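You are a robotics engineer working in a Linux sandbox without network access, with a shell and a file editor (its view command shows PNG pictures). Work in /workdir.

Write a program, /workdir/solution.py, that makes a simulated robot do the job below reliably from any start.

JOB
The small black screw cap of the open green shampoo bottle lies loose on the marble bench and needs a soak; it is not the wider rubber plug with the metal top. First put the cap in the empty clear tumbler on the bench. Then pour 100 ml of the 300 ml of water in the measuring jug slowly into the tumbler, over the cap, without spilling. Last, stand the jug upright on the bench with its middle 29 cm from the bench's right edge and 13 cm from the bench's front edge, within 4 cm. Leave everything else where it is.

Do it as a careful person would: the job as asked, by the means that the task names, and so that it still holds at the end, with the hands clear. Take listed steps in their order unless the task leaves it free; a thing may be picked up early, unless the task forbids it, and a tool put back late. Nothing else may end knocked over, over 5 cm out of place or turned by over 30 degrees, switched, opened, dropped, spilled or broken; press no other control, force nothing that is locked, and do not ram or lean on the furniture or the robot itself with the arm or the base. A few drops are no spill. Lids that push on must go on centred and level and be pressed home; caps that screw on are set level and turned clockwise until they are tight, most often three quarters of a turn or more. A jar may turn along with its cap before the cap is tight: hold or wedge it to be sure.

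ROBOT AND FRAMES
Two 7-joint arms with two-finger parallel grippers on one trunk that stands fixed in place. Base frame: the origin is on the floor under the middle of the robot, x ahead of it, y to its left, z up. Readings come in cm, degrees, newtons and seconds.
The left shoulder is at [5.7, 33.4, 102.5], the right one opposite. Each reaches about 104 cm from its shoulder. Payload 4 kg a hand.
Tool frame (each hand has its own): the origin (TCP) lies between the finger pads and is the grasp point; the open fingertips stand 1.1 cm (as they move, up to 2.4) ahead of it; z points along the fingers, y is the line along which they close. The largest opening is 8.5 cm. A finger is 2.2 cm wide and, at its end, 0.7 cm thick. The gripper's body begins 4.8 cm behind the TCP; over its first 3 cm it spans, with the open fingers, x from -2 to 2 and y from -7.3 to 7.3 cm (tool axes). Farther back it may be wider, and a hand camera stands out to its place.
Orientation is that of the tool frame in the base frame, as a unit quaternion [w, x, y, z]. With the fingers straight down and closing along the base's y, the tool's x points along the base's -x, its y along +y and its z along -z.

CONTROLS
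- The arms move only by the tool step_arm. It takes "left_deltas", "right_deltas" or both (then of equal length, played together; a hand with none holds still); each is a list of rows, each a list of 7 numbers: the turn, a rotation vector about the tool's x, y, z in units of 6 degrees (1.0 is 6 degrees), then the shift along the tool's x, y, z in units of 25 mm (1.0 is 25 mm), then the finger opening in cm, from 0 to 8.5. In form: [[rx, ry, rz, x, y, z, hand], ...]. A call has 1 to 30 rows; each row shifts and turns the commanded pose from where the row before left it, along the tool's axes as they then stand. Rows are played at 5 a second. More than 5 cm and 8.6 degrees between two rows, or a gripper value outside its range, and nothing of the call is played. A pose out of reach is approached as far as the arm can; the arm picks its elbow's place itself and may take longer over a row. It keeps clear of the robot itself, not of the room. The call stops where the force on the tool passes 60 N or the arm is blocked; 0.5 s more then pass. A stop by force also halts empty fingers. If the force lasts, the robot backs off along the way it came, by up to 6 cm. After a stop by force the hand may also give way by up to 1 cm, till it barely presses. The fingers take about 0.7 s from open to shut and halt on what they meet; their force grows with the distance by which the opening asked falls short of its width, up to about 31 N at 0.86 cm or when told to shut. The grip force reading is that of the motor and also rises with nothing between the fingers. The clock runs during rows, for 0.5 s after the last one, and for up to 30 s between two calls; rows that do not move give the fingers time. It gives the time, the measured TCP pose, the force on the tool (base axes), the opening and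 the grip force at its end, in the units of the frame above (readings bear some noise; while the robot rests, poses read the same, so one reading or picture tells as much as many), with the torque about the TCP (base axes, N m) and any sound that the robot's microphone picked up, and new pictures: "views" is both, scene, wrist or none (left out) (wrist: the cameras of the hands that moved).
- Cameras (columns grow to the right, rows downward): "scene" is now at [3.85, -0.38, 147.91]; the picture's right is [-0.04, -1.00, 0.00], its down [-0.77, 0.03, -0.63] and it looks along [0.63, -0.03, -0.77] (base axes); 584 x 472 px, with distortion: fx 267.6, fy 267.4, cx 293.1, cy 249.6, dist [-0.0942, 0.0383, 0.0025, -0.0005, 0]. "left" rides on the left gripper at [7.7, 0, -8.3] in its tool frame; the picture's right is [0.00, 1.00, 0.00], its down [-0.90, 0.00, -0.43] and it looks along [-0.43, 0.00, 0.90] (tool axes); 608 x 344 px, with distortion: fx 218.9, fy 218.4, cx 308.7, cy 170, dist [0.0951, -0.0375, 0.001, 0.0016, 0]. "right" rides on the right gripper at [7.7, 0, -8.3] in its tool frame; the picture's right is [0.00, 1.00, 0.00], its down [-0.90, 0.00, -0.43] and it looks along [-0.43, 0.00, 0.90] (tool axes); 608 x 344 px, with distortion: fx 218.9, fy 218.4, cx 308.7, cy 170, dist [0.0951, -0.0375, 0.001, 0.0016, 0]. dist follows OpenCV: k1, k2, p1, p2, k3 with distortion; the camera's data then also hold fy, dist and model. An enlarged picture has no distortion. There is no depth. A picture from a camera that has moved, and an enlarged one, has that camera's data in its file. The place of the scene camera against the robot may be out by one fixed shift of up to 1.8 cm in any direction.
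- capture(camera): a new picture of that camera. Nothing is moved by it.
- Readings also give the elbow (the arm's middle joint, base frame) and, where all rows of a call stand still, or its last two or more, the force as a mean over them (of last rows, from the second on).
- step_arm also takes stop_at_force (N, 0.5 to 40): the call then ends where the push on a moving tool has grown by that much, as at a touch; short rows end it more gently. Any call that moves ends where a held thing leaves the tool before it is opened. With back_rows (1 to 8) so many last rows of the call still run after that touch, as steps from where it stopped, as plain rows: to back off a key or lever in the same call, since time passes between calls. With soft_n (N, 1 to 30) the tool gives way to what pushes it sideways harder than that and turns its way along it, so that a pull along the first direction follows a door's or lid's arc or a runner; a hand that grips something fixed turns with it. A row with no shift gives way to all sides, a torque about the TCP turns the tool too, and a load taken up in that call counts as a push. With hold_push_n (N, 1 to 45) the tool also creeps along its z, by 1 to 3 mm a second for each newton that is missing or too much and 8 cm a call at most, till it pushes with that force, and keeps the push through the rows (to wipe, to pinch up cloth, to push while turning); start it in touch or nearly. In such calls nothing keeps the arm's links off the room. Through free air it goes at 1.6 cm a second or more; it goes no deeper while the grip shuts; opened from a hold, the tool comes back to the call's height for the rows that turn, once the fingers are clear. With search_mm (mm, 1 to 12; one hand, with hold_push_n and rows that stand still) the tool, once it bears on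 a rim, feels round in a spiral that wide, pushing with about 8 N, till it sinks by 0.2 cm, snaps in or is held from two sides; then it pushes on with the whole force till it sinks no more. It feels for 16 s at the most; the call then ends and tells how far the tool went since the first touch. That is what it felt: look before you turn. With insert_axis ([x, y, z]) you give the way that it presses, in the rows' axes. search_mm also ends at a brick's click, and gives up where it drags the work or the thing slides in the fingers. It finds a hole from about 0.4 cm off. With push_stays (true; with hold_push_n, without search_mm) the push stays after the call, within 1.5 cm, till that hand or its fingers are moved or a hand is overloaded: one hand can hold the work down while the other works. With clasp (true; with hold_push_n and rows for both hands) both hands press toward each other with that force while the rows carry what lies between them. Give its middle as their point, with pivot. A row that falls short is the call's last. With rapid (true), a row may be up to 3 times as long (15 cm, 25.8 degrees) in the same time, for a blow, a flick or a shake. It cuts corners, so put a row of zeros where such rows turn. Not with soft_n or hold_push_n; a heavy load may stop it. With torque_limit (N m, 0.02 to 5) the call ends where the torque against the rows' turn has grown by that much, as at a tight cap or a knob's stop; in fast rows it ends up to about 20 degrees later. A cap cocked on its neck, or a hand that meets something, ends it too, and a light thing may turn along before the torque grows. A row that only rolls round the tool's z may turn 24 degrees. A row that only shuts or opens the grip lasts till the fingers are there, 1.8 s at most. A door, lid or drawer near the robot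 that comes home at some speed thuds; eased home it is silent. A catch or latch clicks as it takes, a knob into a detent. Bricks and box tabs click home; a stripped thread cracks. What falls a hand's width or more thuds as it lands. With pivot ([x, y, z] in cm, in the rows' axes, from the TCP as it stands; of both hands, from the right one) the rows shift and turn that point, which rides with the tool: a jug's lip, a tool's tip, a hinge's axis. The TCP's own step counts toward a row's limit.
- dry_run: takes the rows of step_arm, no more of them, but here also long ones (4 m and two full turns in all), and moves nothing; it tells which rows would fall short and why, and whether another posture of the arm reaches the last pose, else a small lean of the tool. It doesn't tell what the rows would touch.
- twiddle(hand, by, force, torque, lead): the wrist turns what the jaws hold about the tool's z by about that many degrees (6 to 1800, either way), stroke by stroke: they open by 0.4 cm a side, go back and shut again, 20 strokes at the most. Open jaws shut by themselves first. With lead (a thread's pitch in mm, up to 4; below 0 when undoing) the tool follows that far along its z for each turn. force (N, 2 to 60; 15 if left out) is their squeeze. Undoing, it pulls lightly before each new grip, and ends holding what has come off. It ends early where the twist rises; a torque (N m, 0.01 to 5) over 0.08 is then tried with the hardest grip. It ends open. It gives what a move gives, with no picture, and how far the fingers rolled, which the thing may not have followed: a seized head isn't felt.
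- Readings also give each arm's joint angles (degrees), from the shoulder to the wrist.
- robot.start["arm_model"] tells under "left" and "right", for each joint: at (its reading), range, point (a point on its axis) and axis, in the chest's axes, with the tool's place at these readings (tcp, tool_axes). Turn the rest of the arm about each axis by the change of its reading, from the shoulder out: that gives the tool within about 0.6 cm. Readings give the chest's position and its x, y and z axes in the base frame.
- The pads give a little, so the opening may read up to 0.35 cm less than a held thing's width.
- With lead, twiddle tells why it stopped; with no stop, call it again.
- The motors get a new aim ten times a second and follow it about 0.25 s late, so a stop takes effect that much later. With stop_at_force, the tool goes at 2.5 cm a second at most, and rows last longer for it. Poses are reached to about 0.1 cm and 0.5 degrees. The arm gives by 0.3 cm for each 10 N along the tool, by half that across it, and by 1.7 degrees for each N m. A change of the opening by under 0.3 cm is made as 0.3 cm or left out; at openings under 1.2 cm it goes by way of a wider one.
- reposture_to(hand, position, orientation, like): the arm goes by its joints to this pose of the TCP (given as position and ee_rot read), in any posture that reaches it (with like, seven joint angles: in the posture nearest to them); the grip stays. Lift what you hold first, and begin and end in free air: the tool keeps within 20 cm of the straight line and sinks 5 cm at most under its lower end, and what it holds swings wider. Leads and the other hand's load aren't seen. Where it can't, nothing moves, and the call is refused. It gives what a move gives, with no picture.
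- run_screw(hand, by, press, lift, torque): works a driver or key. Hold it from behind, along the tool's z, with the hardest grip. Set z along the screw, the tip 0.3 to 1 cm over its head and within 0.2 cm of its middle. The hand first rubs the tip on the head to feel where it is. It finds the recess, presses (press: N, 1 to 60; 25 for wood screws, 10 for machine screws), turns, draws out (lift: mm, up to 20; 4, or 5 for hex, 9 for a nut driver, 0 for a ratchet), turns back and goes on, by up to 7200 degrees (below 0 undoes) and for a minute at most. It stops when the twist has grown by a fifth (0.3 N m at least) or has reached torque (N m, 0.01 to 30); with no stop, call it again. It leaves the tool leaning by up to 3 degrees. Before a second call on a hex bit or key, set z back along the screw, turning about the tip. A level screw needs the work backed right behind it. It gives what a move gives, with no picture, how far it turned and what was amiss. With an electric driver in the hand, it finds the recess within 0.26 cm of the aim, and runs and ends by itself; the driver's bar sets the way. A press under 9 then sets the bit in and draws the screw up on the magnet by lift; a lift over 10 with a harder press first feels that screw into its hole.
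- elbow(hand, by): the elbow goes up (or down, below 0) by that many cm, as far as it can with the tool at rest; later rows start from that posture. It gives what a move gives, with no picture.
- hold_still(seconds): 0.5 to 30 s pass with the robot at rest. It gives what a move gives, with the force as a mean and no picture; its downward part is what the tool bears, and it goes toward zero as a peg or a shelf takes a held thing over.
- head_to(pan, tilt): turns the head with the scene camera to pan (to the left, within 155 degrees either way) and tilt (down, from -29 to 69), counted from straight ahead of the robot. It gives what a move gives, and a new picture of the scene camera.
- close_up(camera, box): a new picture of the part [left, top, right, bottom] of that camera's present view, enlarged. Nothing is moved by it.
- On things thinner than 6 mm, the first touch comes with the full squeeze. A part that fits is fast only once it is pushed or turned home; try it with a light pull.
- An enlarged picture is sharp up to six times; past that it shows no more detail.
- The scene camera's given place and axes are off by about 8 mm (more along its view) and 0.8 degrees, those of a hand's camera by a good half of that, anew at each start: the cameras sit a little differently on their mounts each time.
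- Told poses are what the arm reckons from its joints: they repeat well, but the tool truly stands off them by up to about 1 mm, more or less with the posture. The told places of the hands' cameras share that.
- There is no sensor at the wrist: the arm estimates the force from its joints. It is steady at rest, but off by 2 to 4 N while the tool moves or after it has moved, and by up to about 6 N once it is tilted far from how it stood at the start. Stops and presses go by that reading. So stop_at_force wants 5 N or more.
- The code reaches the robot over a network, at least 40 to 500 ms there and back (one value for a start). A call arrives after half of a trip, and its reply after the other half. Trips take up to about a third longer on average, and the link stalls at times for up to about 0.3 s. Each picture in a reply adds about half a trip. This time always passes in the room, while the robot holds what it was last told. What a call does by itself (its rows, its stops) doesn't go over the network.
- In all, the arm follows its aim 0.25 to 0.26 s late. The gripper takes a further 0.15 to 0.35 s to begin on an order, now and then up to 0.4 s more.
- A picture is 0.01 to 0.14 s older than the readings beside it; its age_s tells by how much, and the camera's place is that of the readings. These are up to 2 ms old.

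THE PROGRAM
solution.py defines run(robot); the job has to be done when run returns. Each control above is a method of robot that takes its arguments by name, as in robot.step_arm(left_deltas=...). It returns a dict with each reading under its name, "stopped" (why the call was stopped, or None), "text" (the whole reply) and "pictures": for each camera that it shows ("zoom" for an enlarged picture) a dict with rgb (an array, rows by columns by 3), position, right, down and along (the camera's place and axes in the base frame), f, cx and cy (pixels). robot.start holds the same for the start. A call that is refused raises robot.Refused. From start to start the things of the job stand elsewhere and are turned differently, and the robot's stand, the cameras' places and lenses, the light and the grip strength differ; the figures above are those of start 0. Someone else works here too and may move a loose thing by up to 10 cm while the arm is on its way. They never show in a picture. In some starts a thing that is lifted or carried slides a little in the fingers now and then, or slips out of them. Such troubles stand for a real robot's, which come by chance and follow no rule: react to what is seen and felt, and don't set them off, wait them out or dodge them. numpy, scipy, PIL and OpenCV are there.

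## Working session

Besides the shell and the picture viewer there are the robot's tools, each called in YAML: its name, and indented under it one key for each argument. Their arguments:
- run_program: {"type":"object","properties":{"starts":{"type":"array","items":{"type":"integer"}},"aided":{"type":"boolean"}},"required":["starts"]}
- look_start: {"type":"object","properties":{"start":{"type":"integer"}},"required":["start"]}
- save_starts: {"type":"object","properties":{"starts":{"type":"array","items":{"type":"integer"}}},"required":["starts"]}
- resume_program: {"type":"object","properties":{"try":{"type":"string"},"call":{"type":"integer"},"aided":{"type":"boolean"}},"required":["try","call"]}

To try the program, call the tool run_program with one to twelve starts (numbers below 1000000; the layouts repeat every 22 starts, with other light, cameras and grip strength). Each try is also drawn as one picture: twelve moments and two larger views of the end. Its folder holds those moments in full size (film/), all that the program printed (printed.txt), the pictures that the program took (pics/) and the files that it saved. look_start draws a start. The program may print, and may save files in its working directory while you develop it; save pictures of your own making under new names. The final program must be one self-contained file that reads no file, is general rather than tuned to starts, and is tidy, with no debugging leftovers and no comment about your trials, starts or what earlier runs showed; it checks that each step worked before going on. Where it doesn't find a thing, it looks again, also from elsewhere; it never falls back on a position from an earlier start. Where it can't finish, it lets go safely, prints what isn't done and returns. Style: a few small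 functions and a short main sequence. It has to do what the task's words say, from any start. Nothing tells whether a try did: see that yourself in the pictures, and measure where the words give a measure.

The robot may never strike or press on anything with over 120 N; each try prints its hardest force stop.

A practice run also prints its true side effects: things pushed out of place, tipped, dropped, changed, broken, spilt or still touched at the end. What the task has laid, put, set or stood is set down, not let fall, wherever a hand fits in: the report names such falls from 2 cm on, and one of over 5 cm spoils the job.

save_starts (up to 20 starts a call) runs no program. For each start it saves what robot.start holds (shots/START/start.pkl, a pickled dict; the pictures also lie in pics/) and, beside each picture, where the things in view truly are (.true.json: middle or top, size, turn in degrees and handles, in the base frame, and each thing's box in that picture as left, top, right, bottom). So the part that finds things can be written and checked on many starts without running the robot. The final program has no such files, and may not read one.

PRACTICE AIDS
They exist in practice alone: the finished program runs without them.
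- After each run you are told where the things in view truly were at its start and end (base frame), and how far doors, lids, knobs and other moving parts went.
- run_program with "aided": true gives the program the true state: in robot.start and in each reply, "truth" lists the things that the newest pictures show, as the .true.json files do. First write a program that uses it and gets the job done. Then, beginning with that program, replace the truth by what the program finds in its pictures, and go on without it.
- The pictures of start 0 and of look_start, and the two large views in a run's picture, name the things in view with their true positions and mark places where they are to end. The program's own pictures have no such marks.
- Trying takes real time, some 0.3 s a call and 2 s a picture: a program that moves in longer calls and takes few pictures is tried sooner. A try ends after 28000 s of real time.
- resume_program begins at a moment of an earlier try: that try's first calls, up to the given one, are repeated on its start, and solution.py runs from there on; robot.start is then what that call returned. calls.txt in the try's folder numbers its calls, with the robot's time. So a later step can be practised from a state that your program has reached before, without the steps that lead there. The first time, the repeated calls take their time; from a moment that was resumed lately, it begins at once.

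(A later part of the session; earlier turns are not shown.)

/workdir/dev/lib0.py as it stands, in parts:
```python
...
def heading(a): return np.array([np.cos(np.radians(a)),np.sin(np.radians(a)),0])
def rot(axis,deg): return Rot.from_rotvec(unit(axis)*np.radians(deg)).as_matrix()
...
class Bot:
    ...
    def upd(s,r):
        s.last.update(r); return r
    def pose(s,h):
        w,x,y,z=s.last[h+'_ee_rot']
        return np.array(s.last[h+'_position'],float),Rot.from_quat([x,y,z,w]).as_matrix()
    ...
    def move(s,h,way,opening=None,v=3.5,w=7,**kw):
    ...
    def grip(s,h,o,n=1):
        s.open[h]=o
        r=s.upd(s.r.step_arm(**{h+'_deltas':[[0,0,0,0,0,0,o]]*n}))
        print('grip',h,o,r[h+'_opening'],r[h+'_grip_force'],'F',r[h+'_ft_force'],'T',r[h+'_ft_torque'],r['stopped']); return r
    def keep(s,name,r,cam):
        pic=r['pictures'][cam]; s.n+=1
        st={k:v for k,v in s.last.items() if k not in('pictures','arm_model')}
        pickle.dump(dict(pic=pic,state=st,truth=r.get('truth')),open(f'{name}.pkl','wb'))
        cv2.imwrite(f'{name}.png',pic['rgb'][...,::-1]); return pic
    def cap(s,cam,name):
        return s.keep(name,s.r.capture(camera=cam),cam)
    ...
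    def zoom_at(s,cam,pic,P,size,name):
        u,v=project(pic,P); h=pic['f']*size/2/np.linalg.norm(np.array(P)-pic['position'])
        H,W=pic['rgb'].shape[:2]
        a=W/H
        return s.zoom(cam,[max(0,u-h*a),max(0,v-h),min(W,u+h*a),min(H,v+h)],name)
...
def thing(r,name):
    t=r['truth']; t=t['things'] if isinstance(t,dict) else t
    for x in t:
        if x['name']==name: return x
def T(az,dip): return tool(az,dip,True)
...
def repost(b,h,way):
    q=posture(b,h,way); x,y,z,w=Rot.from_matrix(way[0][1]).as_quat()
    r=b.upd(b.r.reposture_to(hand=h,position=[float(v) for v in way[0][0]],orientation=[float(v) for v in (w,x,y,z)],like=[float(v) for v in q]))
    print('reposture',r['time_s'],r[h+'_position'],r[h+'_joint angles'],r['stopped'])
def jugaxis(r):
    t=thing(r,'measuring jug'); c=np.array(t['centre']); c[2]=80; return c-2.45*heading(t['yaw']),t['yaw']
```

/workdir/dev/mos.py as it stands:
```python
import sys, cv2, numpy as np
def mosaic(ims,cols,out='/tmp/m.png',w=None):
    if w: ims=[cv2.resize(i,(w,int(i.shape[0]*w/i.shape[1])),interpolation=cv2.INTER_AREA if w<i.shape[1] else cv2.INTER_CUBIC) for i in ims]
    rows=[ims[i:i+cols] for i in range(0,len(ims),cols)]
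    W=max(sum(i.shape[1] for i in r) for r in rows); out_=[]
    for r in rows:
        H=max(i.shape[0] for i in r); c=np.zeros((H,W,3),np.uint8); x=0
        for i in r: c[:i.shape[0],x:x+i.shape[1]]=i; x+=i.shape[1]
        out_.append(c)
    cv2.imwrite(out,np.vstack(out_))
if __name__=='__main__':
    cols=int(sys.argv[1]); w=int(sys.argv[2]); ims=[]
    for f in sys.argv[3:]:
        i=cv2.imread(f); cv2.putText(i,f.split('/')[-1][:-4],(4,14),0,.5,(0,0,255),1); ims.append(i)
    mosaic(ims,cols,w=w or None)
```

run_program:
  starts: [9]
  aided: true

```text
start 9: the program ran to its end; ended at 154 s after 111 calls; force stops 0; side effects: none; picture: runs/010_start9/film.png
truly, at the start (base frame, cm): lid middle [77.0, 34.0, 80.8], turned -90.0 degrees; tumbler middle [75.9, 21.1, 84.6], turned 4.0 degrees; measuring jug middle [82.6, -3.6, 87.3], turned 152.0 degrees; front strip top [77.8, 7.2, 80.0], turned -90.0 degrees
truly, at the end (base frame, cm): lid middle [76.9, 33.5, 81.0], turned -82.0 degrees; tumbler middle [75.9, 21.1, 84.6], turned 4.0 degrees; measuring jug middle [82.5, -4.5, 87.3], turned 154.0 degrees; front strip top [77.8, 7.2, 80.0], turned -90.0 degrees; shampoo miniature middle [77.7, 39.1, 82.7], turned -170.0 degrees; empty soap box flap middle [93.5, -19.2, 80.4], turned to 62.0 degrees (shut 0.0, open 88.0); empty soap box middle [93.7, -22.5, 80.8], turned -87.0 degrees; nail brush middle [99.5, 3.0, 81.7], turned -96.0 degrees; shower cap box flap middle [100.7, -18.8, 80.8], turned to 0.0 degrees (shut 0.0, open 88.0); shower cap box middle [100.5, -21.5, 80.8], turned -94.0 degrees; glass cloth middle [104.5, -9.7, 81.1], its own corners [[98.4, -3.6, 80.3], [98.0, -4.7, 80.8], [96.6, -5.6, 81.1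], [98.7, -3.5, 81.8]], 28% lying open; basin plug middle [99.0, 11.5, 81.3], turned -90.0 degrees; soap wrapper middle [103.4, -27.0, 80.7], its own corners [[100.5, -24.5, 80.0], [100.4, -29.3, 80.0], [106.4, -29.5, 80.0], [106.5, -24.6, 80.0]], 70% lying open; sponge middle [108.0, 4.5, 81.6]; toilet cloth middle [97.3, 20.9, 81.2], its own corners [[92.6, 26.6, 80.3], [92.1, 25.7, 80.8], [90.5, 24.9, 81.0], [92.4, 26.6, 82.0]], 28% lying open; soap box flap middle [108.2, -18.9, 80.8], turned to 0.0 degrees (shut 0.0, open 88.0)
truly, parts that move: spray trigger turns from 0 (shut) to 20 (open) degrees: -0 at the start, -0 to -0 on the way, -0 at the end; empty soap box flap turns from 0 (shut) to 88 (open) degrees: 62 at the start, 62 to 62 on the way, 62 at the end; shower cap box flap turns from 0 (shut) to 88 (open) degrees: 0 at the start, 0 to 0 on the way, 0 at the end; soap box flap turns from 0 (shut) to 88 (open) degrees: 0 at the start, 0 to 0 on the way, 0 at the end
yaw': -82.0, 'tilt': 90, 'foot_top_z': [79.8, 82.2]}
move right t 116.5 p [ 66.75  26.41 105.57] err [-0.02  0.04 -0.05] rot [ 0.48  0.08 -0.11] F [1.9, 0.4, -2.0] T [-0.24, -0.02, 0.15] open 1.16 38.8 q [22.6, 55.1, -20.6, 78.6, -133.8, 40.0, 92.5]
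[1.76, 0.48, -1.85] [-0.24, -0.02, 0.15] None ['left_mean force', 'right_mean force']
69 {'centre': [66.3, 25.5, 97.5], 'yaw': 136.0, 'tilt': 69, 'foot_top_z': [86.7, 108.3]} {'centre': [75.9, 21.1, 84.6], 'yaw': 4.0, 'tilt': 0, 'foot_top_z': [80.0, 89.2]} {'centre': [76.9, 33.5, 81.0], 'yaw': -82.0, 'tilt': 90, 'foot_top_z': [79.8, 82.2]}
move right t 122.1 p [ 66.96  26.2  105.8 ] err [-0.01 -0.05  0.01] rot [-0.36 -0.31  0.4 ] F [2.5, -0.4, -2.1] T [-0.2, 0.18, 0.35] open 1.16 38.9 q [22.2, 55.5, -20.8, 78.4, -133.8, 41.0, 92.3]
[2.56, -0.46, -1.98] [-0.21, 0.17, 0.35] None ['left_mean force', 'right_mean force']
70 {'centre': [66.6, 25.5, 97.7], 'yaw': 138.0, 'tilt': 69, 'foot_top_z': [87.1, 108.4]} {'centre': [75.9, 21.1, 84.6], 'yaw': 4.0, 'tilt': 0, 'foot_top_z': [80.0, 89.2]} {'centre': [76.9, 33.5, 81.0], 'yaw': -82.0, 'tilt': 90, 'foot_top_z': [79.8, 82.2]}
move right t 127.4 p [ 66.99  26.31 105.84] err [0.02 0.06 0.05] rot [-0.12  0.38 -0.45] F [3.3, -0.7, 0.2] T [-0.44, 0.1, 0.47] open 1.16 38.9 q [21.9, 55.6, -21.3, 77.8, -132.1, 40.2, 90.3]
[3.47, -0.79, 0.12] [-0.44, 0.11, 0.58] None ['left_mean force', 'right_mean force']
70 {'centre': [66.4, 25.6, 97.7], 'yaw': 137.0, 'tilt': 70, 'foot_top_z': [87.1, 108.4]} {'centre': [75.9, 21.1, 84.6], 'yaw': 4.0, 'tilt': 0, 'foot_top_z': [80.0, 89.2]} {'centre': [76.9, 33.5, 81.0], 'yaw': -82.0, 'tilt': 90, 'foot_top_z': [79.8, 82.2]}
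move right t 137.4 p [ 61.17  29.61 101.95] err [-0.05  0.04 -0.15] rot [0.23 0.16 0.01] F [1.8, -0.3, 0.2] T [0.12, 0.45, 0.45] open 1.16 39.0 q [47.4, 51.7, 8.9, 87.9, -155.3, 48.7, 157.5]
move right t 143.7 p [ 75.93  -0.03 102.6 ] err [ 0.08 -0.02  0.2 ] rot [ 0.24 -0.42  0.36] F [0.6, -1.7, 0.3] T [-0.15, 0.49, 0.28] open 1.16 38.6 q [14.5, 53.8, 15.5, 83.0, -119.2, 71.9, 135.9]
move right t 149.3 p [75.8  -0.11 90.44] err [-0.05 -0.1   0.04] rot [-0.39  0.38 -0.  ] F [1.6, 1.3, -2.3] T [0.03, 0.39, 0.17] open 1.16 39.1 q [13.0, 66.4, 13.2, 80.9, -122.8, 75.5, 145.5]
grip right 3.6 3.56 0.1 F [1.2, -0.3, 3.3] T [-0.27, 0.06, 0.25] None
move right t 153.2 p [72.17 -7.04 91.18] err [0.07 0.01 0.08] rot [-0.14  0.05 -0.09] F [2.6, -0.4, 2.5] T [-0.08, 0.11, 0.39] open 3.56 0.0 q [7.4, 63.2, 14.6, 90.6, -118.7, 83.4, 150.1]
```

```bash
cd /workdir/runs/010_start9; sed "s/ q \[.*//; s/ err \[[^]]*\]//; s/ rot \[[^]]*\]//" printed.txt | head -22 | cut -c1-150; grep -E '^(6|7|5)' printed.txt | cut -c1-70;  python3 ../../dev/mos.py 4 456 a02.png a04.png a06.png a08.png a10.png a12.png b08.png b13.png s08.png s12.png end.png r.png
```

```text
move right t 4.7 p [ 40.01 -34.99 115.07] F [1.2, 1.7, 2.6] T [-0.22, 0.16, -0.07] open 8.51 0.1
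posture [ 12.57  48.4   40.47  55.11 -41.22  68.79  37.5 ] margin 48.20820346003302 elbow 125.57112898274632 err 9.571628921708012e-06 end [ 26.62  52
reposture 11.7 [77.03, 34.0, 97.94] [12.1, 47.9, 38.5, 55.4, -39.5, 67.8, 36.7] None
move left t 14.2 p [76.3  34.12 83.24] F [-1.4, -0.3, 1.5] T [-0.04, -0.19, 0.03] open 3.63 0.0
grip left 0 2.05 39.0 F [-1.4, -0.2, 1.8] T [-0.06, -0.2, 0.11] None
STOP stopped in row 4 (left hand): the held thing left the tool; the commanded pose is now the measured one
move left t 17.2 p [76.38 34.19 90.87] F [-0.2, 1.3, 0.9] T [-0.3, -0.08, -0.2] open 0.0 31.0
grip left 2.6 2.61 0.1 F [0.6, 0.5, 0.4] T [-0.22, 0.03, -0.09] None
move left t 24.7 p [61.9  35.15 93.  ] F [-1.0, -0.3, -0.6] T [-0.18, -0.22, 0.22] open 2.61 0.0
posture [   4.95   46.02   10.58   91.42 -110.42   74.35  136.92] margin 22.711498557659155 elbow 119.35183970456441 err 1.544984846116019e-06 end [  
reposture 31.8 [72.11, -7.07, 106.03] [4.0, 46.1, 9.2, 91.3, -109.9, 73.9, 137.2] None
move right t 33.6 p [72.13 -7.12 91.24] F [4.0, -0.2, 3.1] T [-0.33, 0.26, 0.63] open 3.6 0.1
move right t 35.5 p [75.8  -0.03 90.15] F [1.1, -1.8, 1.6] T [-0.02, 0.21, 0.39] open 3.6 0.0
grip right 0 1.19 38.6 F [1.0, -0.4, 2.5] T [-0.14, 0.27, 0.19] None
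{'centre': [82.5, -3.5, 87.3], 'yaw': 152.0, 'tilt': 0, 'foot_top_z': [80.0, 94.6]}
move right t 41.3 p [ 75.77  -0.05 102.25] F [1.1, 0.0, -1.8] T [-0.11, 0.59, 0.28] open 1.16 38.9
move right t 47.8 p [ 61.26  29.57 102.14] F [2.7, -2.3, -1.0] T [-0.14, 0.63, 0.41] open 1.16 38.9
move right t 52.4 p [ 64.11  27.87 102.68] F [2.9, -2.4, -0.9] T [-0.68, 0.07, 0.34] open 1.16 39.0
{'centre': [66.0, 26.6, 94.9], 'yaw': 152.0, 'tilt': 53, 'foot_top_z': [83.9, 106.0]} {'centre': [75.9, 21.1, 84.6], 'yaw': 4.0, 'tilt': 0, 'foot_top_
move right t 55.4 p [ 64.35  27.79 102.96] F [4.5, -2.7, -5.2] T [-0.34, -0.24, 0.39] open 1.16 39.2
[4.54, -2.7, -5.12] [-0.33, -0.25, 0.42] None ['left_mean force', 'right_mean force']
56 {'centre': [65.9, 26.3, 95.1], 'yaw': 147.0, 'tilt': 55, 'foot_top_z': [84.1, 106.2]} {'centre': [75.9, 21.1, 84.6], 'yaw': 4.0, 'tilt': 0, 'foot_t
56 {'centre': [65.9, 26.3, 95.1], 'yaw': 147.0, 'tilt': 55, 'foot_top_
58 {'centre': [65.8, 26.1, 95.7], 'yaw': 145.0, 'tilt': 57, 'foot_top_
60 {'centre': [66.0, 26.1, 96.0], 'yaw': 144.0, 'tilt': 59, 'foot_top_
61 {'centre': [66.0, 26.0, 96.3], 'yaw': 143.0, 'tilt': 60, 'foot_top_
62 {'centre': [66.0, 25.9, 96.4], 'yaw': 142.0, 'tilt': 61, 'foot_top_
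63 {'centre': [66.1, 25.9, 96.7], 'yaw': 142.0, 'tilt': 63, 'foot_top_
64 {'centre': [66.1, 25.8, 96.7], 'yaw': 141.0, 'tilt': 63, 'foot_top_
65 {'centre': [66.2, 25.8, 96.8], 'yaw': 141.0, 'tilt': 64, 'foot_top_
66 {'centre': [66.2, 25.8, 97.2], 'yaw': 139.0, 'tilt': 66, 'foot_top_
67 {'centre': [66.2, 25.6, 97.1], 'yaw': 138.0, 'tilt': 67, 'foot_top_
68 {'centre': [66.3, 25.6, 97.3], 'yaw': 138.0, 'tilt': 68, 'foot_top_
69 {'centre': [66.3, 25.5, 97.5], 'yaw': 136.0, 'tilt': 69, 'foot_top_
70 {'centre': [66.6, 25.5, 97.7], 'yaw': 138.0, 'tilt': 69, 'foot_top_
70 {'centre': [66.4, 25.6, 97.7], 'yaw': 137.0, 'tilt': 70, 'foot_top_
```

View /tmp/m.png

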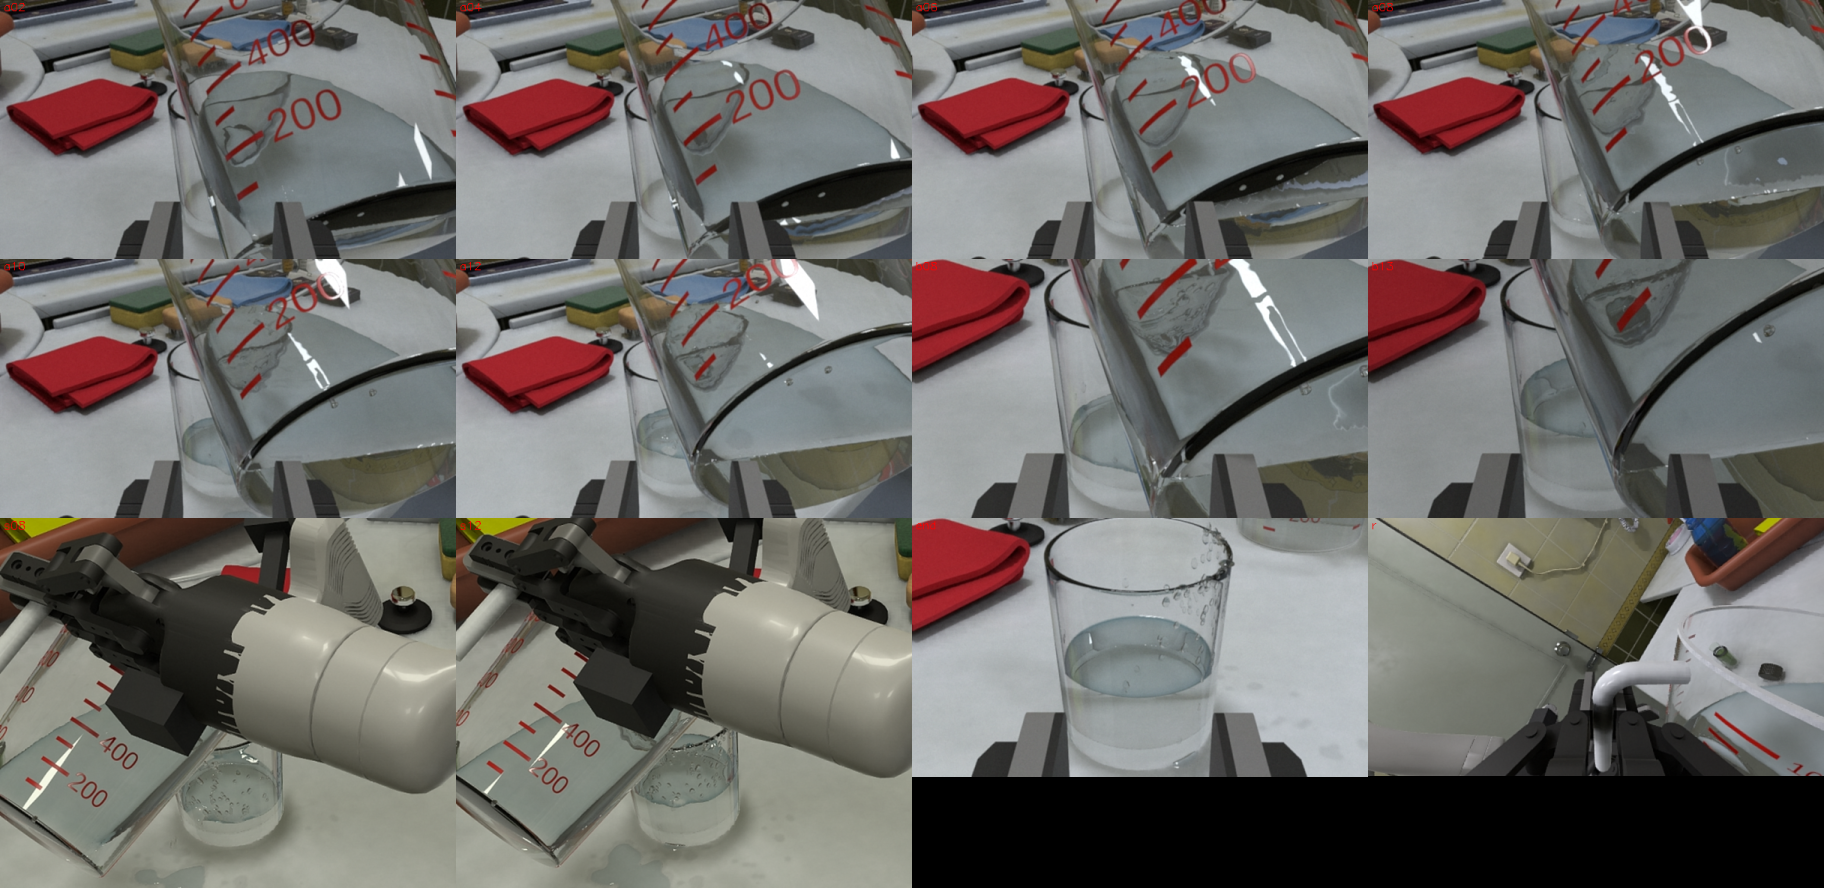

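```bash
cd /workdir/runs/010_start9; python3 ../../dev/mos.py 4 456 s02.png s03.png s04.png s05.png s06.png s07.png s09.png s13.png end.png jugend.png rend.png
```

```text
(no output)
```

View /tmp/m.png

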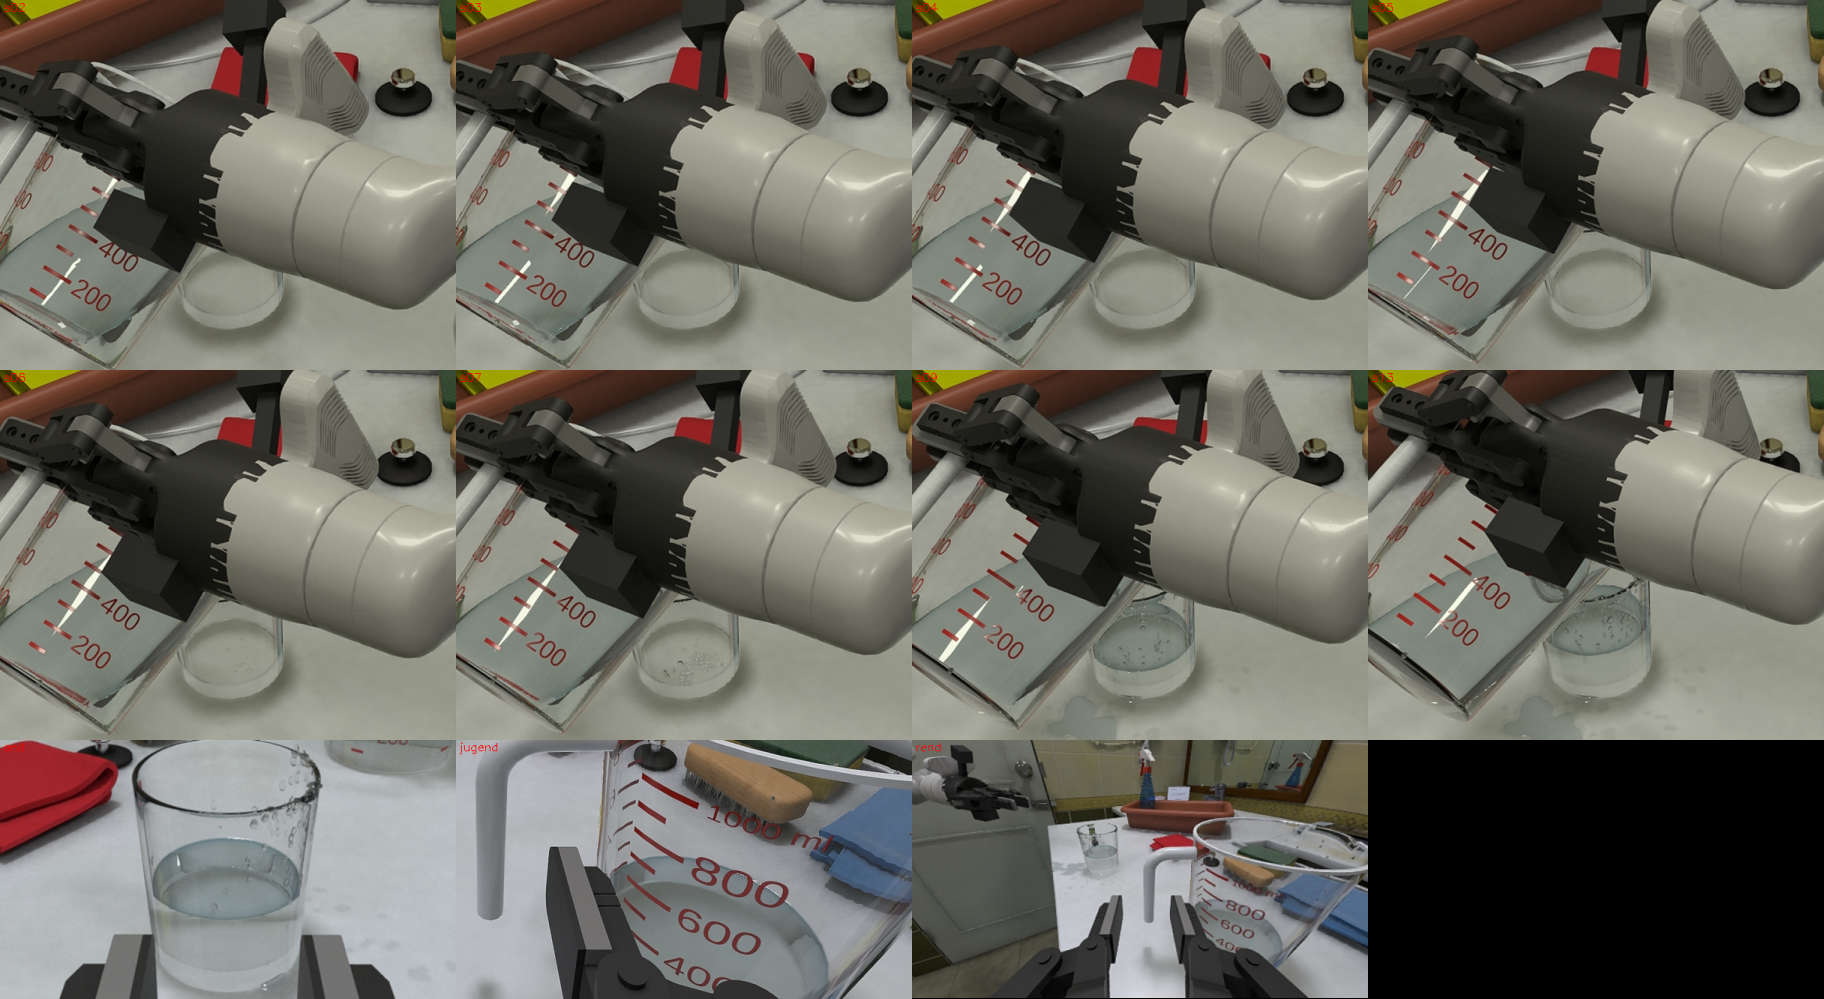

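```bash
cd /workdir; cat > solution.py <<'EOF'
import sys; sys.path.insert(0,'/workdir/dev')
from lib0 import *
def J(r,n='measuring jug'):
    t=thing(r,n); return t and {k:v for k,v in t.items() if k not in('name','size','handles','foot_top_z')}
def run(robot):
    b=Bot(robot); st=robot.start
    b.upd(robot.head_to(pan=5,tilt=42))
    b.move('right',[([40,-35,115],b.pose('right')[1])]); r=robot.capture(camera='scene'); ps=r['pictures']['scene']
    jug,yaw=jugaxis(r); tum=np.array(thing(r,'tumbler')['centre']); tum[2]=80; lid=np.array(thing(r,'lid')['centre']); lid[2]=80
    b.zoom_at('scene',ps,jug+[0,0,7],22,'jug0'); b.zoom_at('scene',ps,tum+[0,0,4],22,'tum0')
    R=T(-15,70)
    repost(b,'left',[(lid+[0,0,18],R),(lid+[0,0,3],R),(tum+[0,0,15],R),(tum+[0,0,8],R)])
    g=lid+[0,0,1.5]-R[:,2]*1.8
    b.move('left',[(g+[0,0,5],R),(g,R)],opening=3.6,v=2); b.grip('left',0)
    b.move('left',[(g+[0,0,14],R),(tum+[0,0,15],R),(tum+[0,0,8.3],R)],v=2); b.grip('left',2.6,3)
    b.move('left',[(tum+[0,0,22],R)],v=2)
    h='left'; s=-1
    R=T(yaw+90*s,5); g=jug+heading(yaw)*10.1+[0,0,10.4]
    pre=g-R[:,2]*8
    A=-10
    def pour(t,lift=0):
        M=rot(heading(A),t); sp=heading(A-90)
        return tum+[0,0,12.2+lift]-sp*1.0+M@(-sp*15.95+[0,0,-4.1]), M@T(A,5)
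    repost(b,h,[(pre+[0,0,18],R),(pre,R),(g,R),(g+[0,0,10],R),pour(0,14),pour(70)])
    b.move(h,[(pre,R)],opening=3.6)
    b.move(h,[(g,R)],v=1.5)
    r=b.grip(h,0); print(J(robot.capture(camera='scene')))
    b.move(h,[(g+[0,0,12],R)],v=.8)
    b.move(h,[pour(0,14)],v=1.2,w=3)
    Ro=T(35,0); o=(tum+[0,0,4]-heading(35)*22,Ro)
    repost(b,'right',[(o[0]+[-8,-8,12],Ro),o]); b.move('right',[o])
    b.move(h,[pour(20,10),pour(40,4),pour(58)],v=1.2,w=3)
    r=robot.capture(camera='scene'); ps=r['pictures']['scene']; print(J(r),J(r,'tumbler'))
    pl=b.cap('right','r'); b.cap('left','l')
    k=0
    for t in [60,61,62,62.5,63,63.5,64,64.5,65,65.5,66,66.5,67,67.5,68,68.5,69]:
        b.move(h,[pour(t)],w=.5)
        for j in range(3 if t>62 else 1):
            r=robot.close_up(camera='right',box=[180,40,430,230]); b.keep(f'a{k:02d}',r,'zoom'); print(k,t,J(r),J(r,'lid')); k+=1
            r=b.upd(robot.hold_still(seconds=.5))
        if t%2==0: b.zoom_at('scene',ps,tum+[0,0,6],22,f's{t}')
    b.move(h,[pour(54),pour(40,4),pour(20,10),pour(0,14)],v=1.2,w=3)
    b.move(h,[(g+[0,0,12],R)],v=1.2,w=3)
    b.move(h,[(g,R)],v=.8,stop_at_force=10); b.grip(h,3.6,3); b.move(h,[(pre,R),(pre+[-10,30,20],R)],v=2.5)
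    b.zoom_at('right',pl,tum+[0,0,4.5],12,'end');b.zoom_at('scene',ps,jug+[0,0,7],22,'jug1'); b.zoom_at('scene',ps,tum+[0,0,4],22,'tum1')
EOF
```

```text
(no output)
```

run_program:
  starts: [14]
  aided: true

```text
start 14: the program ran to its end; ended at 216 s after 146 calls; force stops 0; side effects: spilled 5 ml or g; jug is still touched; something was spilt; picture: runs/011_start14/film.png
truly, at the start (base frame, cm): lid middle [77.0, 34.0, 80.8], turned -90.0 degrees; tumbler middle [79.5, 22.6, 84.6], turned -129.0 degrees; measuring jug middle [77.7, -7.7, 87.3], turned 75.0 degrees; front strip top [77.8, 7.2, 80.0], turned -90.0 degrees; bathroom door middle [32.5, 92.1, 100.4], turned to 0.0 degrees (shut 0.0, open 88.0)
truly, at the end (base frame, cm): tumbler middle [79.5, 22.6, 84.6], turned -129.0 degrees; measuring jug middle [78.0, -6.5, 88.6], turned 80.0 degrees; front strip top [77.8, 7.2, 80.0], turned -90.0 degrees; nail brush middle [99.5, 3.0, 81.7], turned -96.0 degrees; basin plug middle [99.0, 11.5, 81.3], turned -90.0 degrees; empty soap box middle [93.7, -22.5, 80.8], turned -87.0 degrees; glass cloth middle [104.5, -9.7, 81.1], its own corners [[98.4, -3.6, 80.3], [98.0, -4.7, 80.8], [96.6, -5.6, 81.1], [98.7, -3.5, 81.8]], 28% lying open; toilet cloth middle [97.3, 20.9, 81.2], its own corners [[92.6, 26.6, 80.3], [92.1, 25.7, 80.8], [90.5, 24.9, 81.0], [92.4, 26.6, 82.0]], 28% lying open; sponge middle [108.0, 4.5, 81.6]; shower cap box middle [100.5, -21.5, 80.8], turned -94.0 degrees; shampoo miniature middle [66.5, 45.4, 82.7], turned 31.0 degrees; soap wrapper middle [103.4, -27.0, 80.7], its own corners [[100.5, -24.5, 80.0], [100.4, -29.3, 80.0], [106.4, -29.5, 80.0], [106.5, -24.6, 80.0]], 70% lying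 open; soap box middle [108.5, -21.5, 80.8], turned -84.0 degrees; lid middle [109.0, -28.0, 84.9], turned -90.0 degrees; bath gel miniature middle [109.0, -28.0, 82.7], turned -90.0 degrees; lid middle [108.5, -32.0, 84.9], turned -90.0 degrees
truly, parts that move: bathroom door turns from 0 (shut) to 88 (open) degrees: 0 at the start, 0 to 0 on the way, 0 at the end; spray trigger turns from 0 (shut) to 20 (open) degrees: -0 at the start, -0 to -0 on the way, -0 at the end; empty soap box flap turns from 0 (shut) to 88 (open) degrees: 62 at the start, 62 to 62 on the way, 62 at the end; shower cap box flap turns from 0 (shut) to 88 (open) degrees: 0 at the start, 0 to 0 on the way, 0 at the end; soap box flap turns from 0 (shut) to 88 (open) degrees: 0 at the start, 0 to 0 on the way, 0 at the end
ne
32 67 {'centre': [81.4, 33.1, 97.2], 'yaw': 82.0, 'tilt': 67} None
move left t 162.2 p [ 81.38  33.29 105.36] err [-0.01 -0.04 -0.01] rot [-0.49  0.17 -0.13] F [2.5, 0.5, -3.4] T [-0.03, -0.2, 0.02] open 1.15 30.8 q [11.3, 44.4, 22.9, 107.1, 12.1, -61.1, 46.0]
33 67.5 {'centre': [81.4, 33.1, 97.3], 'yaw': 84.0, 'tilt': 67} None
34 67.5 {'centre': [81.4, 33.1, 97.3], 'yaw': 84.0, 'tilt': 67} None
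35 67.5 {'centre': [81.4, 33.1, 97.3], 'yaw': 84.0, 'tilt': 67} None
move left t 169.5 p [ 81.28  33.24 105.51] err [-0.09  0.03  0.06] rot [ 0.24  0.03 -0.02] F [2.8, 0.2, -4.1] T [-0.13, -0.36, 0.24] open 1.15 31.0 q [11.1, 43.8, 23.0, 107.1, 13.4, -60.2, 45.8]
36 68 {'centre': [81.2, 33.0, 97.4], 'yaw': 82.0, 'tilt': 68} None
37 68 {'centre': [81.2, 33.0, 97.4], 'yaw': 82.0, 'tilt': 68} None
38 68 {'centre': [81.2, 33.0, 97.4], 'yaw': 82.0, 'tilt': 68} None
move left t 177.4 p [ 81.42  33.11 105.51] err [ 0.07  0.01 -0.03] rot [ 0.05 -0.18 -0.05] F [1.5, 0.8, -3.5] T [-0.12, -0.3, 0.18] open 1.15 30.9 q [11.4, 44.2, 23.2, 106.9, 12.8, -60.7, 46.4]
39 68.5 {'centre': [81.4, 33.0, 97.4], 'yaw': 83.0, 'tilt': 68} None
40 68.5 {'centre': [81.4, 33.0, 97.4], 'yaw': 83.0, 'tilt': 68} None
41 68.5 {'centre': [81.4, 33.0, 97.4], 'yaw': 83.0, 'tilt': 68} None
move left t 184.3 p [ 81.27  32.99 105.6 ] err [-0.06  0.01 -0.02] rot [ 0.03 -0.13  0.38] F [1.6, 2.0, -2.5] T [-0.14, -0.02, 0.0] open 1.15 30.8 q [11.6, 43.9, 23.2, 107.2, 12.8, -60.6, 46.5]
42 69 {'centre': [81.3, 32.9, 97.6], 'yaw': 83.0, 'tilt': 68} None
43 69 {'centre': [81.3, 32.9, 97.6], 'yaw': 83.0, 'tilt': 68} None
44 69 {'centre': [81.3, 32.9, 97.6], 'yaw': 83.0, 'tilt': 68} None
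move left t 196.1 p [ 82.42  39.29 102.14] err [-0.02 -0.    0.04] rot [-0.28  0.09 -0.52] F [0.7, 2.9, -3.5] T [0.25, -0.22, -0.18] open 1.15 30.8 q [-14.4, 46.6, -0.4, 100.9, 29.3, -55.5, -14.5]
move left t 204.8 p [ 79.73  -0.27 102.6 ] err [0.05 0.04 0.2 ] rot [0.06 0.11 0.26] F [1.9, 1.7, -2.0] T [0.24, 0.09, 0.08] open 1.15 31.5 q [28.1, 48.7, -2.8, 93.8, -19.9, -49.5, 13.8]
move left t 210.7 p [79.7  -0.33 93.53] err [ 0.02 -0.02  3.13] rot [-0.03 -0.04  0.16] F [0.8, 1.5, -1.8] T [0.31, -0.09, 0.03] open 1.15 30.7 q [12.6, 64.0, -29.0, 92.5, -13.6, -64.4, 31.2]
grip left 3.6 3.59 0.1 F [0.7, 5.1, 1.2] T [0.02, -0.07, -0.43] None
move left t 213.6 p [79.69 -0.31 93.54] err [ 17.71 -32.06 -17.56] rot [ 0.05 -0.02  0.08] F [1.1, 4.3, 1.3] T [0.04, 0.04, -0.4] open 3.59 0.1 q [12.5, 64.0, -29.0, 92.5, -13.5, -64.3, 31.2]
```

```bash
cd /workdir/runs/011_start14; sed "s/ q \[.*//; s/ err \[[^]]*\]//; s/ F .*//" printed.txt | awk 'NR<22 || /^move/ || /^[0-9]*[05] /' | cut -c1-170;  python3 ../../dev/mos.py 6 304 a0[369].png a1[0-9].png a2[0-9].png a3[0369].png a4[25].png end.png
```

```text
move right t 4.3 p [ 40.09 -35.07 114.97] rot [0.11 0.11 0.  ]
posture [-5.91 45.43 -5.42 53.91 -2.41 61.71 18.52] margin 45.97328664575165 elbow 127.25224403316092 err 3.2169303252706024e-05 end [ 5.85 53.97 -2.3  54.98 -1.16 51.26 
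reposture 15.1 [77.03, 34.03, 98.04] [-6.5, 45.6, -6.9, 53.5, -0.9, 62.0, 17.5] None
move left t 17.6 p [76.39 34.1  83.1 ] rot [ 0.06  0.14 -0.03]
grip left 0 2.04 30.4
move left t 23.7 p [79.51 22.58 88.34] rot [-0.09 -0.31 -0.19]
grip left 2.6 2.65 0.0
move left t 28.0 p [ 79.51  22.63 101.97] rot [ 0.05  0.01 -0.05]
posture [ 29.49  35.22  -4.43 107.97 -23.71 -51.19  16.43] margin 35.05490252187107 elbow 121.5652371032145 err 1.8674646898152455e-06 end [ 12.73  43.94  24.32 107.25  1
reposture 36.4 [71.97, 1.75, 109.11] [30.6, 35.0, -2.8, 107.9, -23.5, -50.3, 15.5] None
move left t 38.5 p [72.06  1.71 91.05] rot [ 0.04 -0.32 -0.12]
move left t 40.6 p [79.73 -0.24 90.42] rot [-0.03  0.15  0.03]
grip left 0 1.24 31.0
{'centre': [77.8, -7.6, 87.3], 'yaw': 75.0, 'tilt': 0}
move left t 46.8 p [ 79.75  -0.2  102.31] rot [ 0.14 -0.06  0.32]
move left t 55.3 p [ 82.17  39.32 101.94] rot [-0.41 -0.3   0.27]
posture [  25.78   56.53  -15.54  136.44    0.52 -101.87   13.02] margin 8.562226374361359 elbow 114.45269453340235 err 5.917725068065129e-07 end [ 29.57  73.67 -13.58 10
reposture 67.9 [53.49, 1.99, 95.96] [25.9, 56.4, -15.1, 136.4, 0.7, -101.7, 12.8] None
move right t 69.9 p [61.51 10.02 83.97] rot [ 0.46 -0.08  0.02]
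move left t 75.0 p [ 81.79  35.29 103.59] rot [ 0.2   0.17 -0.01]
{'centre': [81.5, 33.8, 95.7], 'yaw': 82.0, 'tilt': 58} {'centre': [79.5, 22.6, 84.6], 'yaw': -129.0, 'tilt': 0}
move left t 78.7 p [ 81.65  35.   103.92] rot [-0.34  0.04  0.03]
0 60 {'centre': [81.5, 33.7, 95.9], 'yaw': 83.0, 'tilt': 60} None
move left t 82.6 p [ 81.63  34.71 104.2 ] rot [ 0.27 -0.19 -0.2 ]
move left t 85.8 p [ 81.57  34.52 104.36] rot [0.17 0.43 0.27]
move left t 89.8 p [ 81.61  34.46 104.5 ] rot [ 0.13 -0.2  -0.5 ]
5 62.5 {'centre': [81.4, 33.5, 96.5], 'yaw': 82.0, 'tilt': 63} None
move left t 96.7 p [ 81.63  34.36 104.57] rot [-0.35  0.03 -0.12]
move left t 103.9 p [ 81.43  34.1  104.75] rot [0.04 0.29 0.44]
10 63.5 {'centre': [81.3, 33.2, 96.6], 'yaw': 82.0, 'tilt': 63} None
move left t 111.0 p [ 81.56  34.15 104.75] rot [ 0.09 -0.04 -0.1 ]
move left t 118.6 p [ 81.48  33.88 104.8 ] rot [-0.16 -0.2  -0.21]
15 64.5 {'centre': [81.4, 33.3, 96.8], 'yaw': 83.0, 'tilt': 65} None
move left t 125.6 p [ 81.53  33.93 104.91] rot [-0.11 -0.2   0.29]
20 65 {'centre': [81.4, 33.3, 96.9], 'yaw': 83.0, 'tilt': 65} None
move left t 132.9 p [ 81.41  33.75 105.08] rot [ 0.08 -0.13 -0.4 ]
move left t 139.9 p [ 81.53  33.64 105.05] rot [0.   0.42 0.23]
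25 66 {'centre': [81.4, 33.2, 97.0], 'yaw': 82.0, 'tilt': 66} None
move left t 147.8 p [ 81.43  33.53 105.29] rot [ 0.34 -0.03  0.09]
move left t 155.1 p [ 81.46  33.47 105.24] rot [ 0.03 -0.14 -0.08]
30 67 {'centre': [81.4, 33.1, 97.2], 'yaw': 82.0, 'tilt': 67} None
move left t 162.2 p [ 81.38  33.29 105.36] rot [-0.49  0.17 -0.13]
35 67.5 {'centre': [81.4, 33.1, 97.3], 'yaw': 84.0, 'tilt': 67} None
move left t 169.5 p [ 81.28  33.24 105.51] rot [ 0.24  0.03 -0.02]
move left t 177.4 p [ 81.42  33.11 105.51] rot [ 0.05 -0.18 -0.05]
40 68.5 {'centre': [81.4, 33.0, 97.4], 'yaw': 83.0, 'tilt': 68} None
move left t 184.3 p [ 81.27  32.99 105.6 ] rot [ 0.03 -0.13  0.38]
move left t 196.1 p [ 82.42  39.29 102.14] rot [-0.28  0.09 -0.52]
move left t 204.8 p [ 79.73  -0.27 102.6 ] rot [0.06 0.11 0.26]
move left t 210.7 p [79.7  -0.33 93.53] rot [-0.03 -0.04  0.16]
move left t 213.6 p [79.69 -0.31 93.54] rot [ 0.05 -0.02  0.08]
```

View /tmp/m.png

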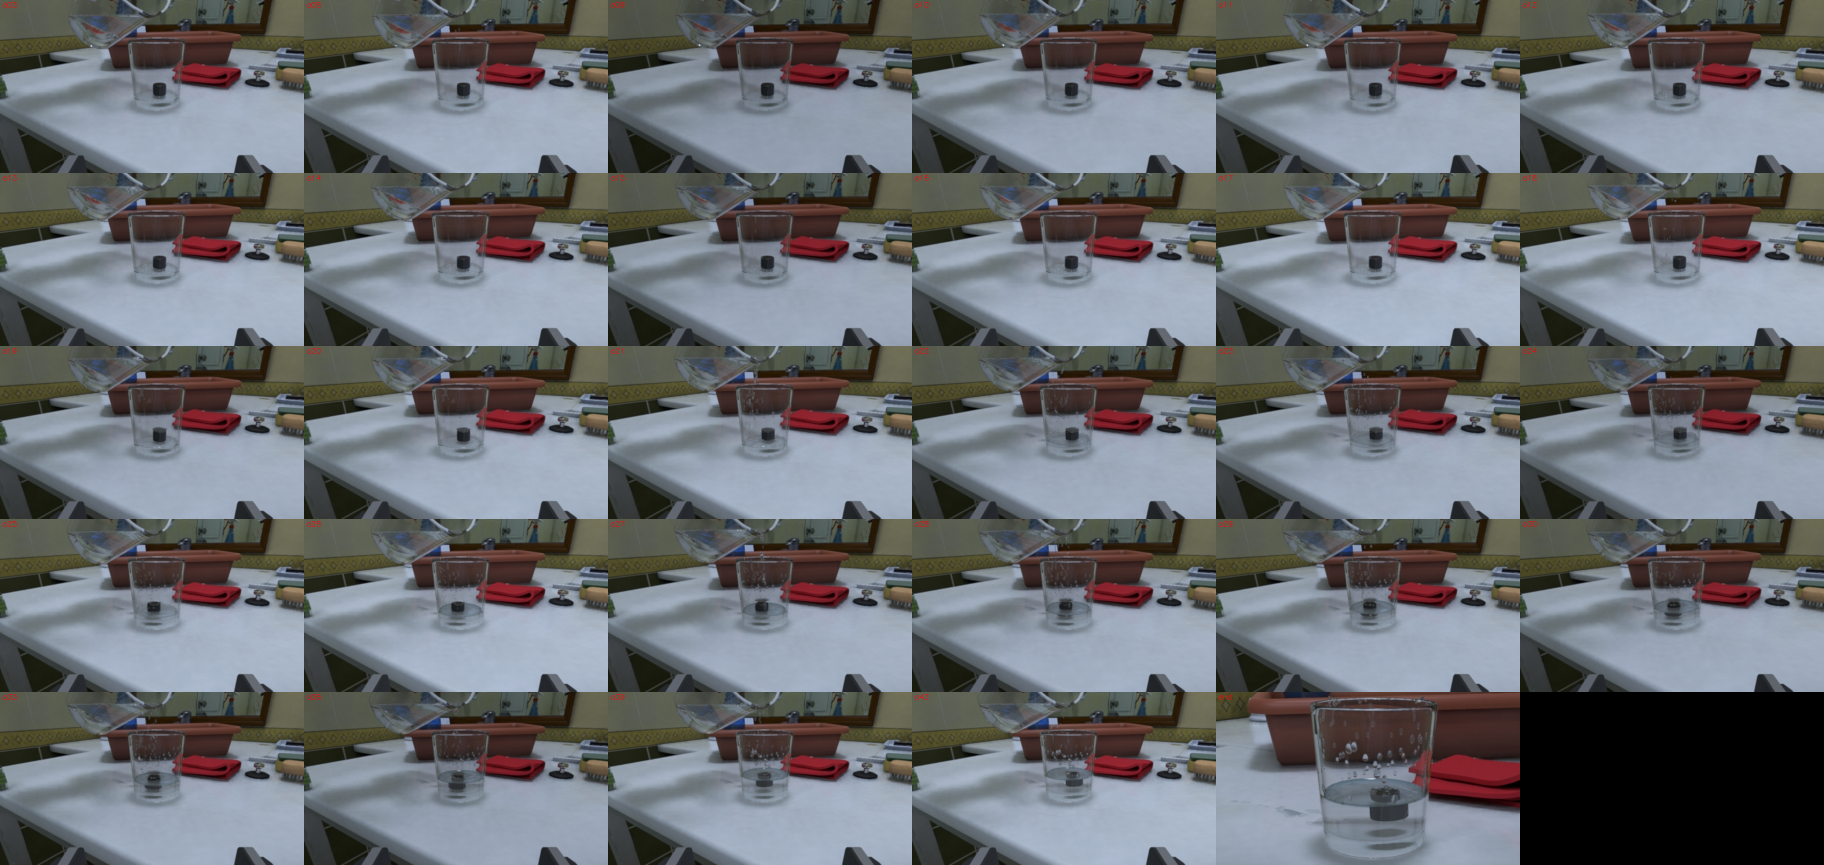

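```bash
cd /workdir/runs/011_start14; python3 -c "
import sys; sys.path.insert(0,'/workdir/dev')
import cv2; from mos import mosaic
ims=[]
for k in [18,21,22,24,27,28,30,36]:
    i=cv2.imread(f'a{k}.png')[0:235,200:400]; i=cv2.convertScaleAbs(cv2.resize(i,None,fx=2.2,fy=2.2,interpolation=cv2.INTER_CUBIC),alpha=1.5); cv2.putText(i,str(k),(4,14),0,.5,(0,0,255)); ims.append(i)
ims+=[cv2.imread(f) for f in ['s66.png','s68.png','tum1.png']]
mosaic(ims,4)
"; grep -E 'close_up|hold|step' calls.txt | sed -n 40,60p
```

```text
49 101.2 s close_up
50 102.8 s hold_still
51 103.9 s step_arm
52 104.3 s close_up
53 105.9 s hold_still
54 106.3 s close_up
55 107.8 s hold_still
56 108.2 s close_up
57 109.8 s hold_still
58 111.0 s step_arm
59 111.4 s close_up
60 113.0 s hold_still
61 113.4 s close_up
62 115.0 s hold_still
63 115.3 s close_up
64 116.9 s hold_still
65 117.3 s close_up
66 118.6 s step_arm
67 119.0 s close_up
68 120.5 s hold_still
69 120.9 s close_up
```

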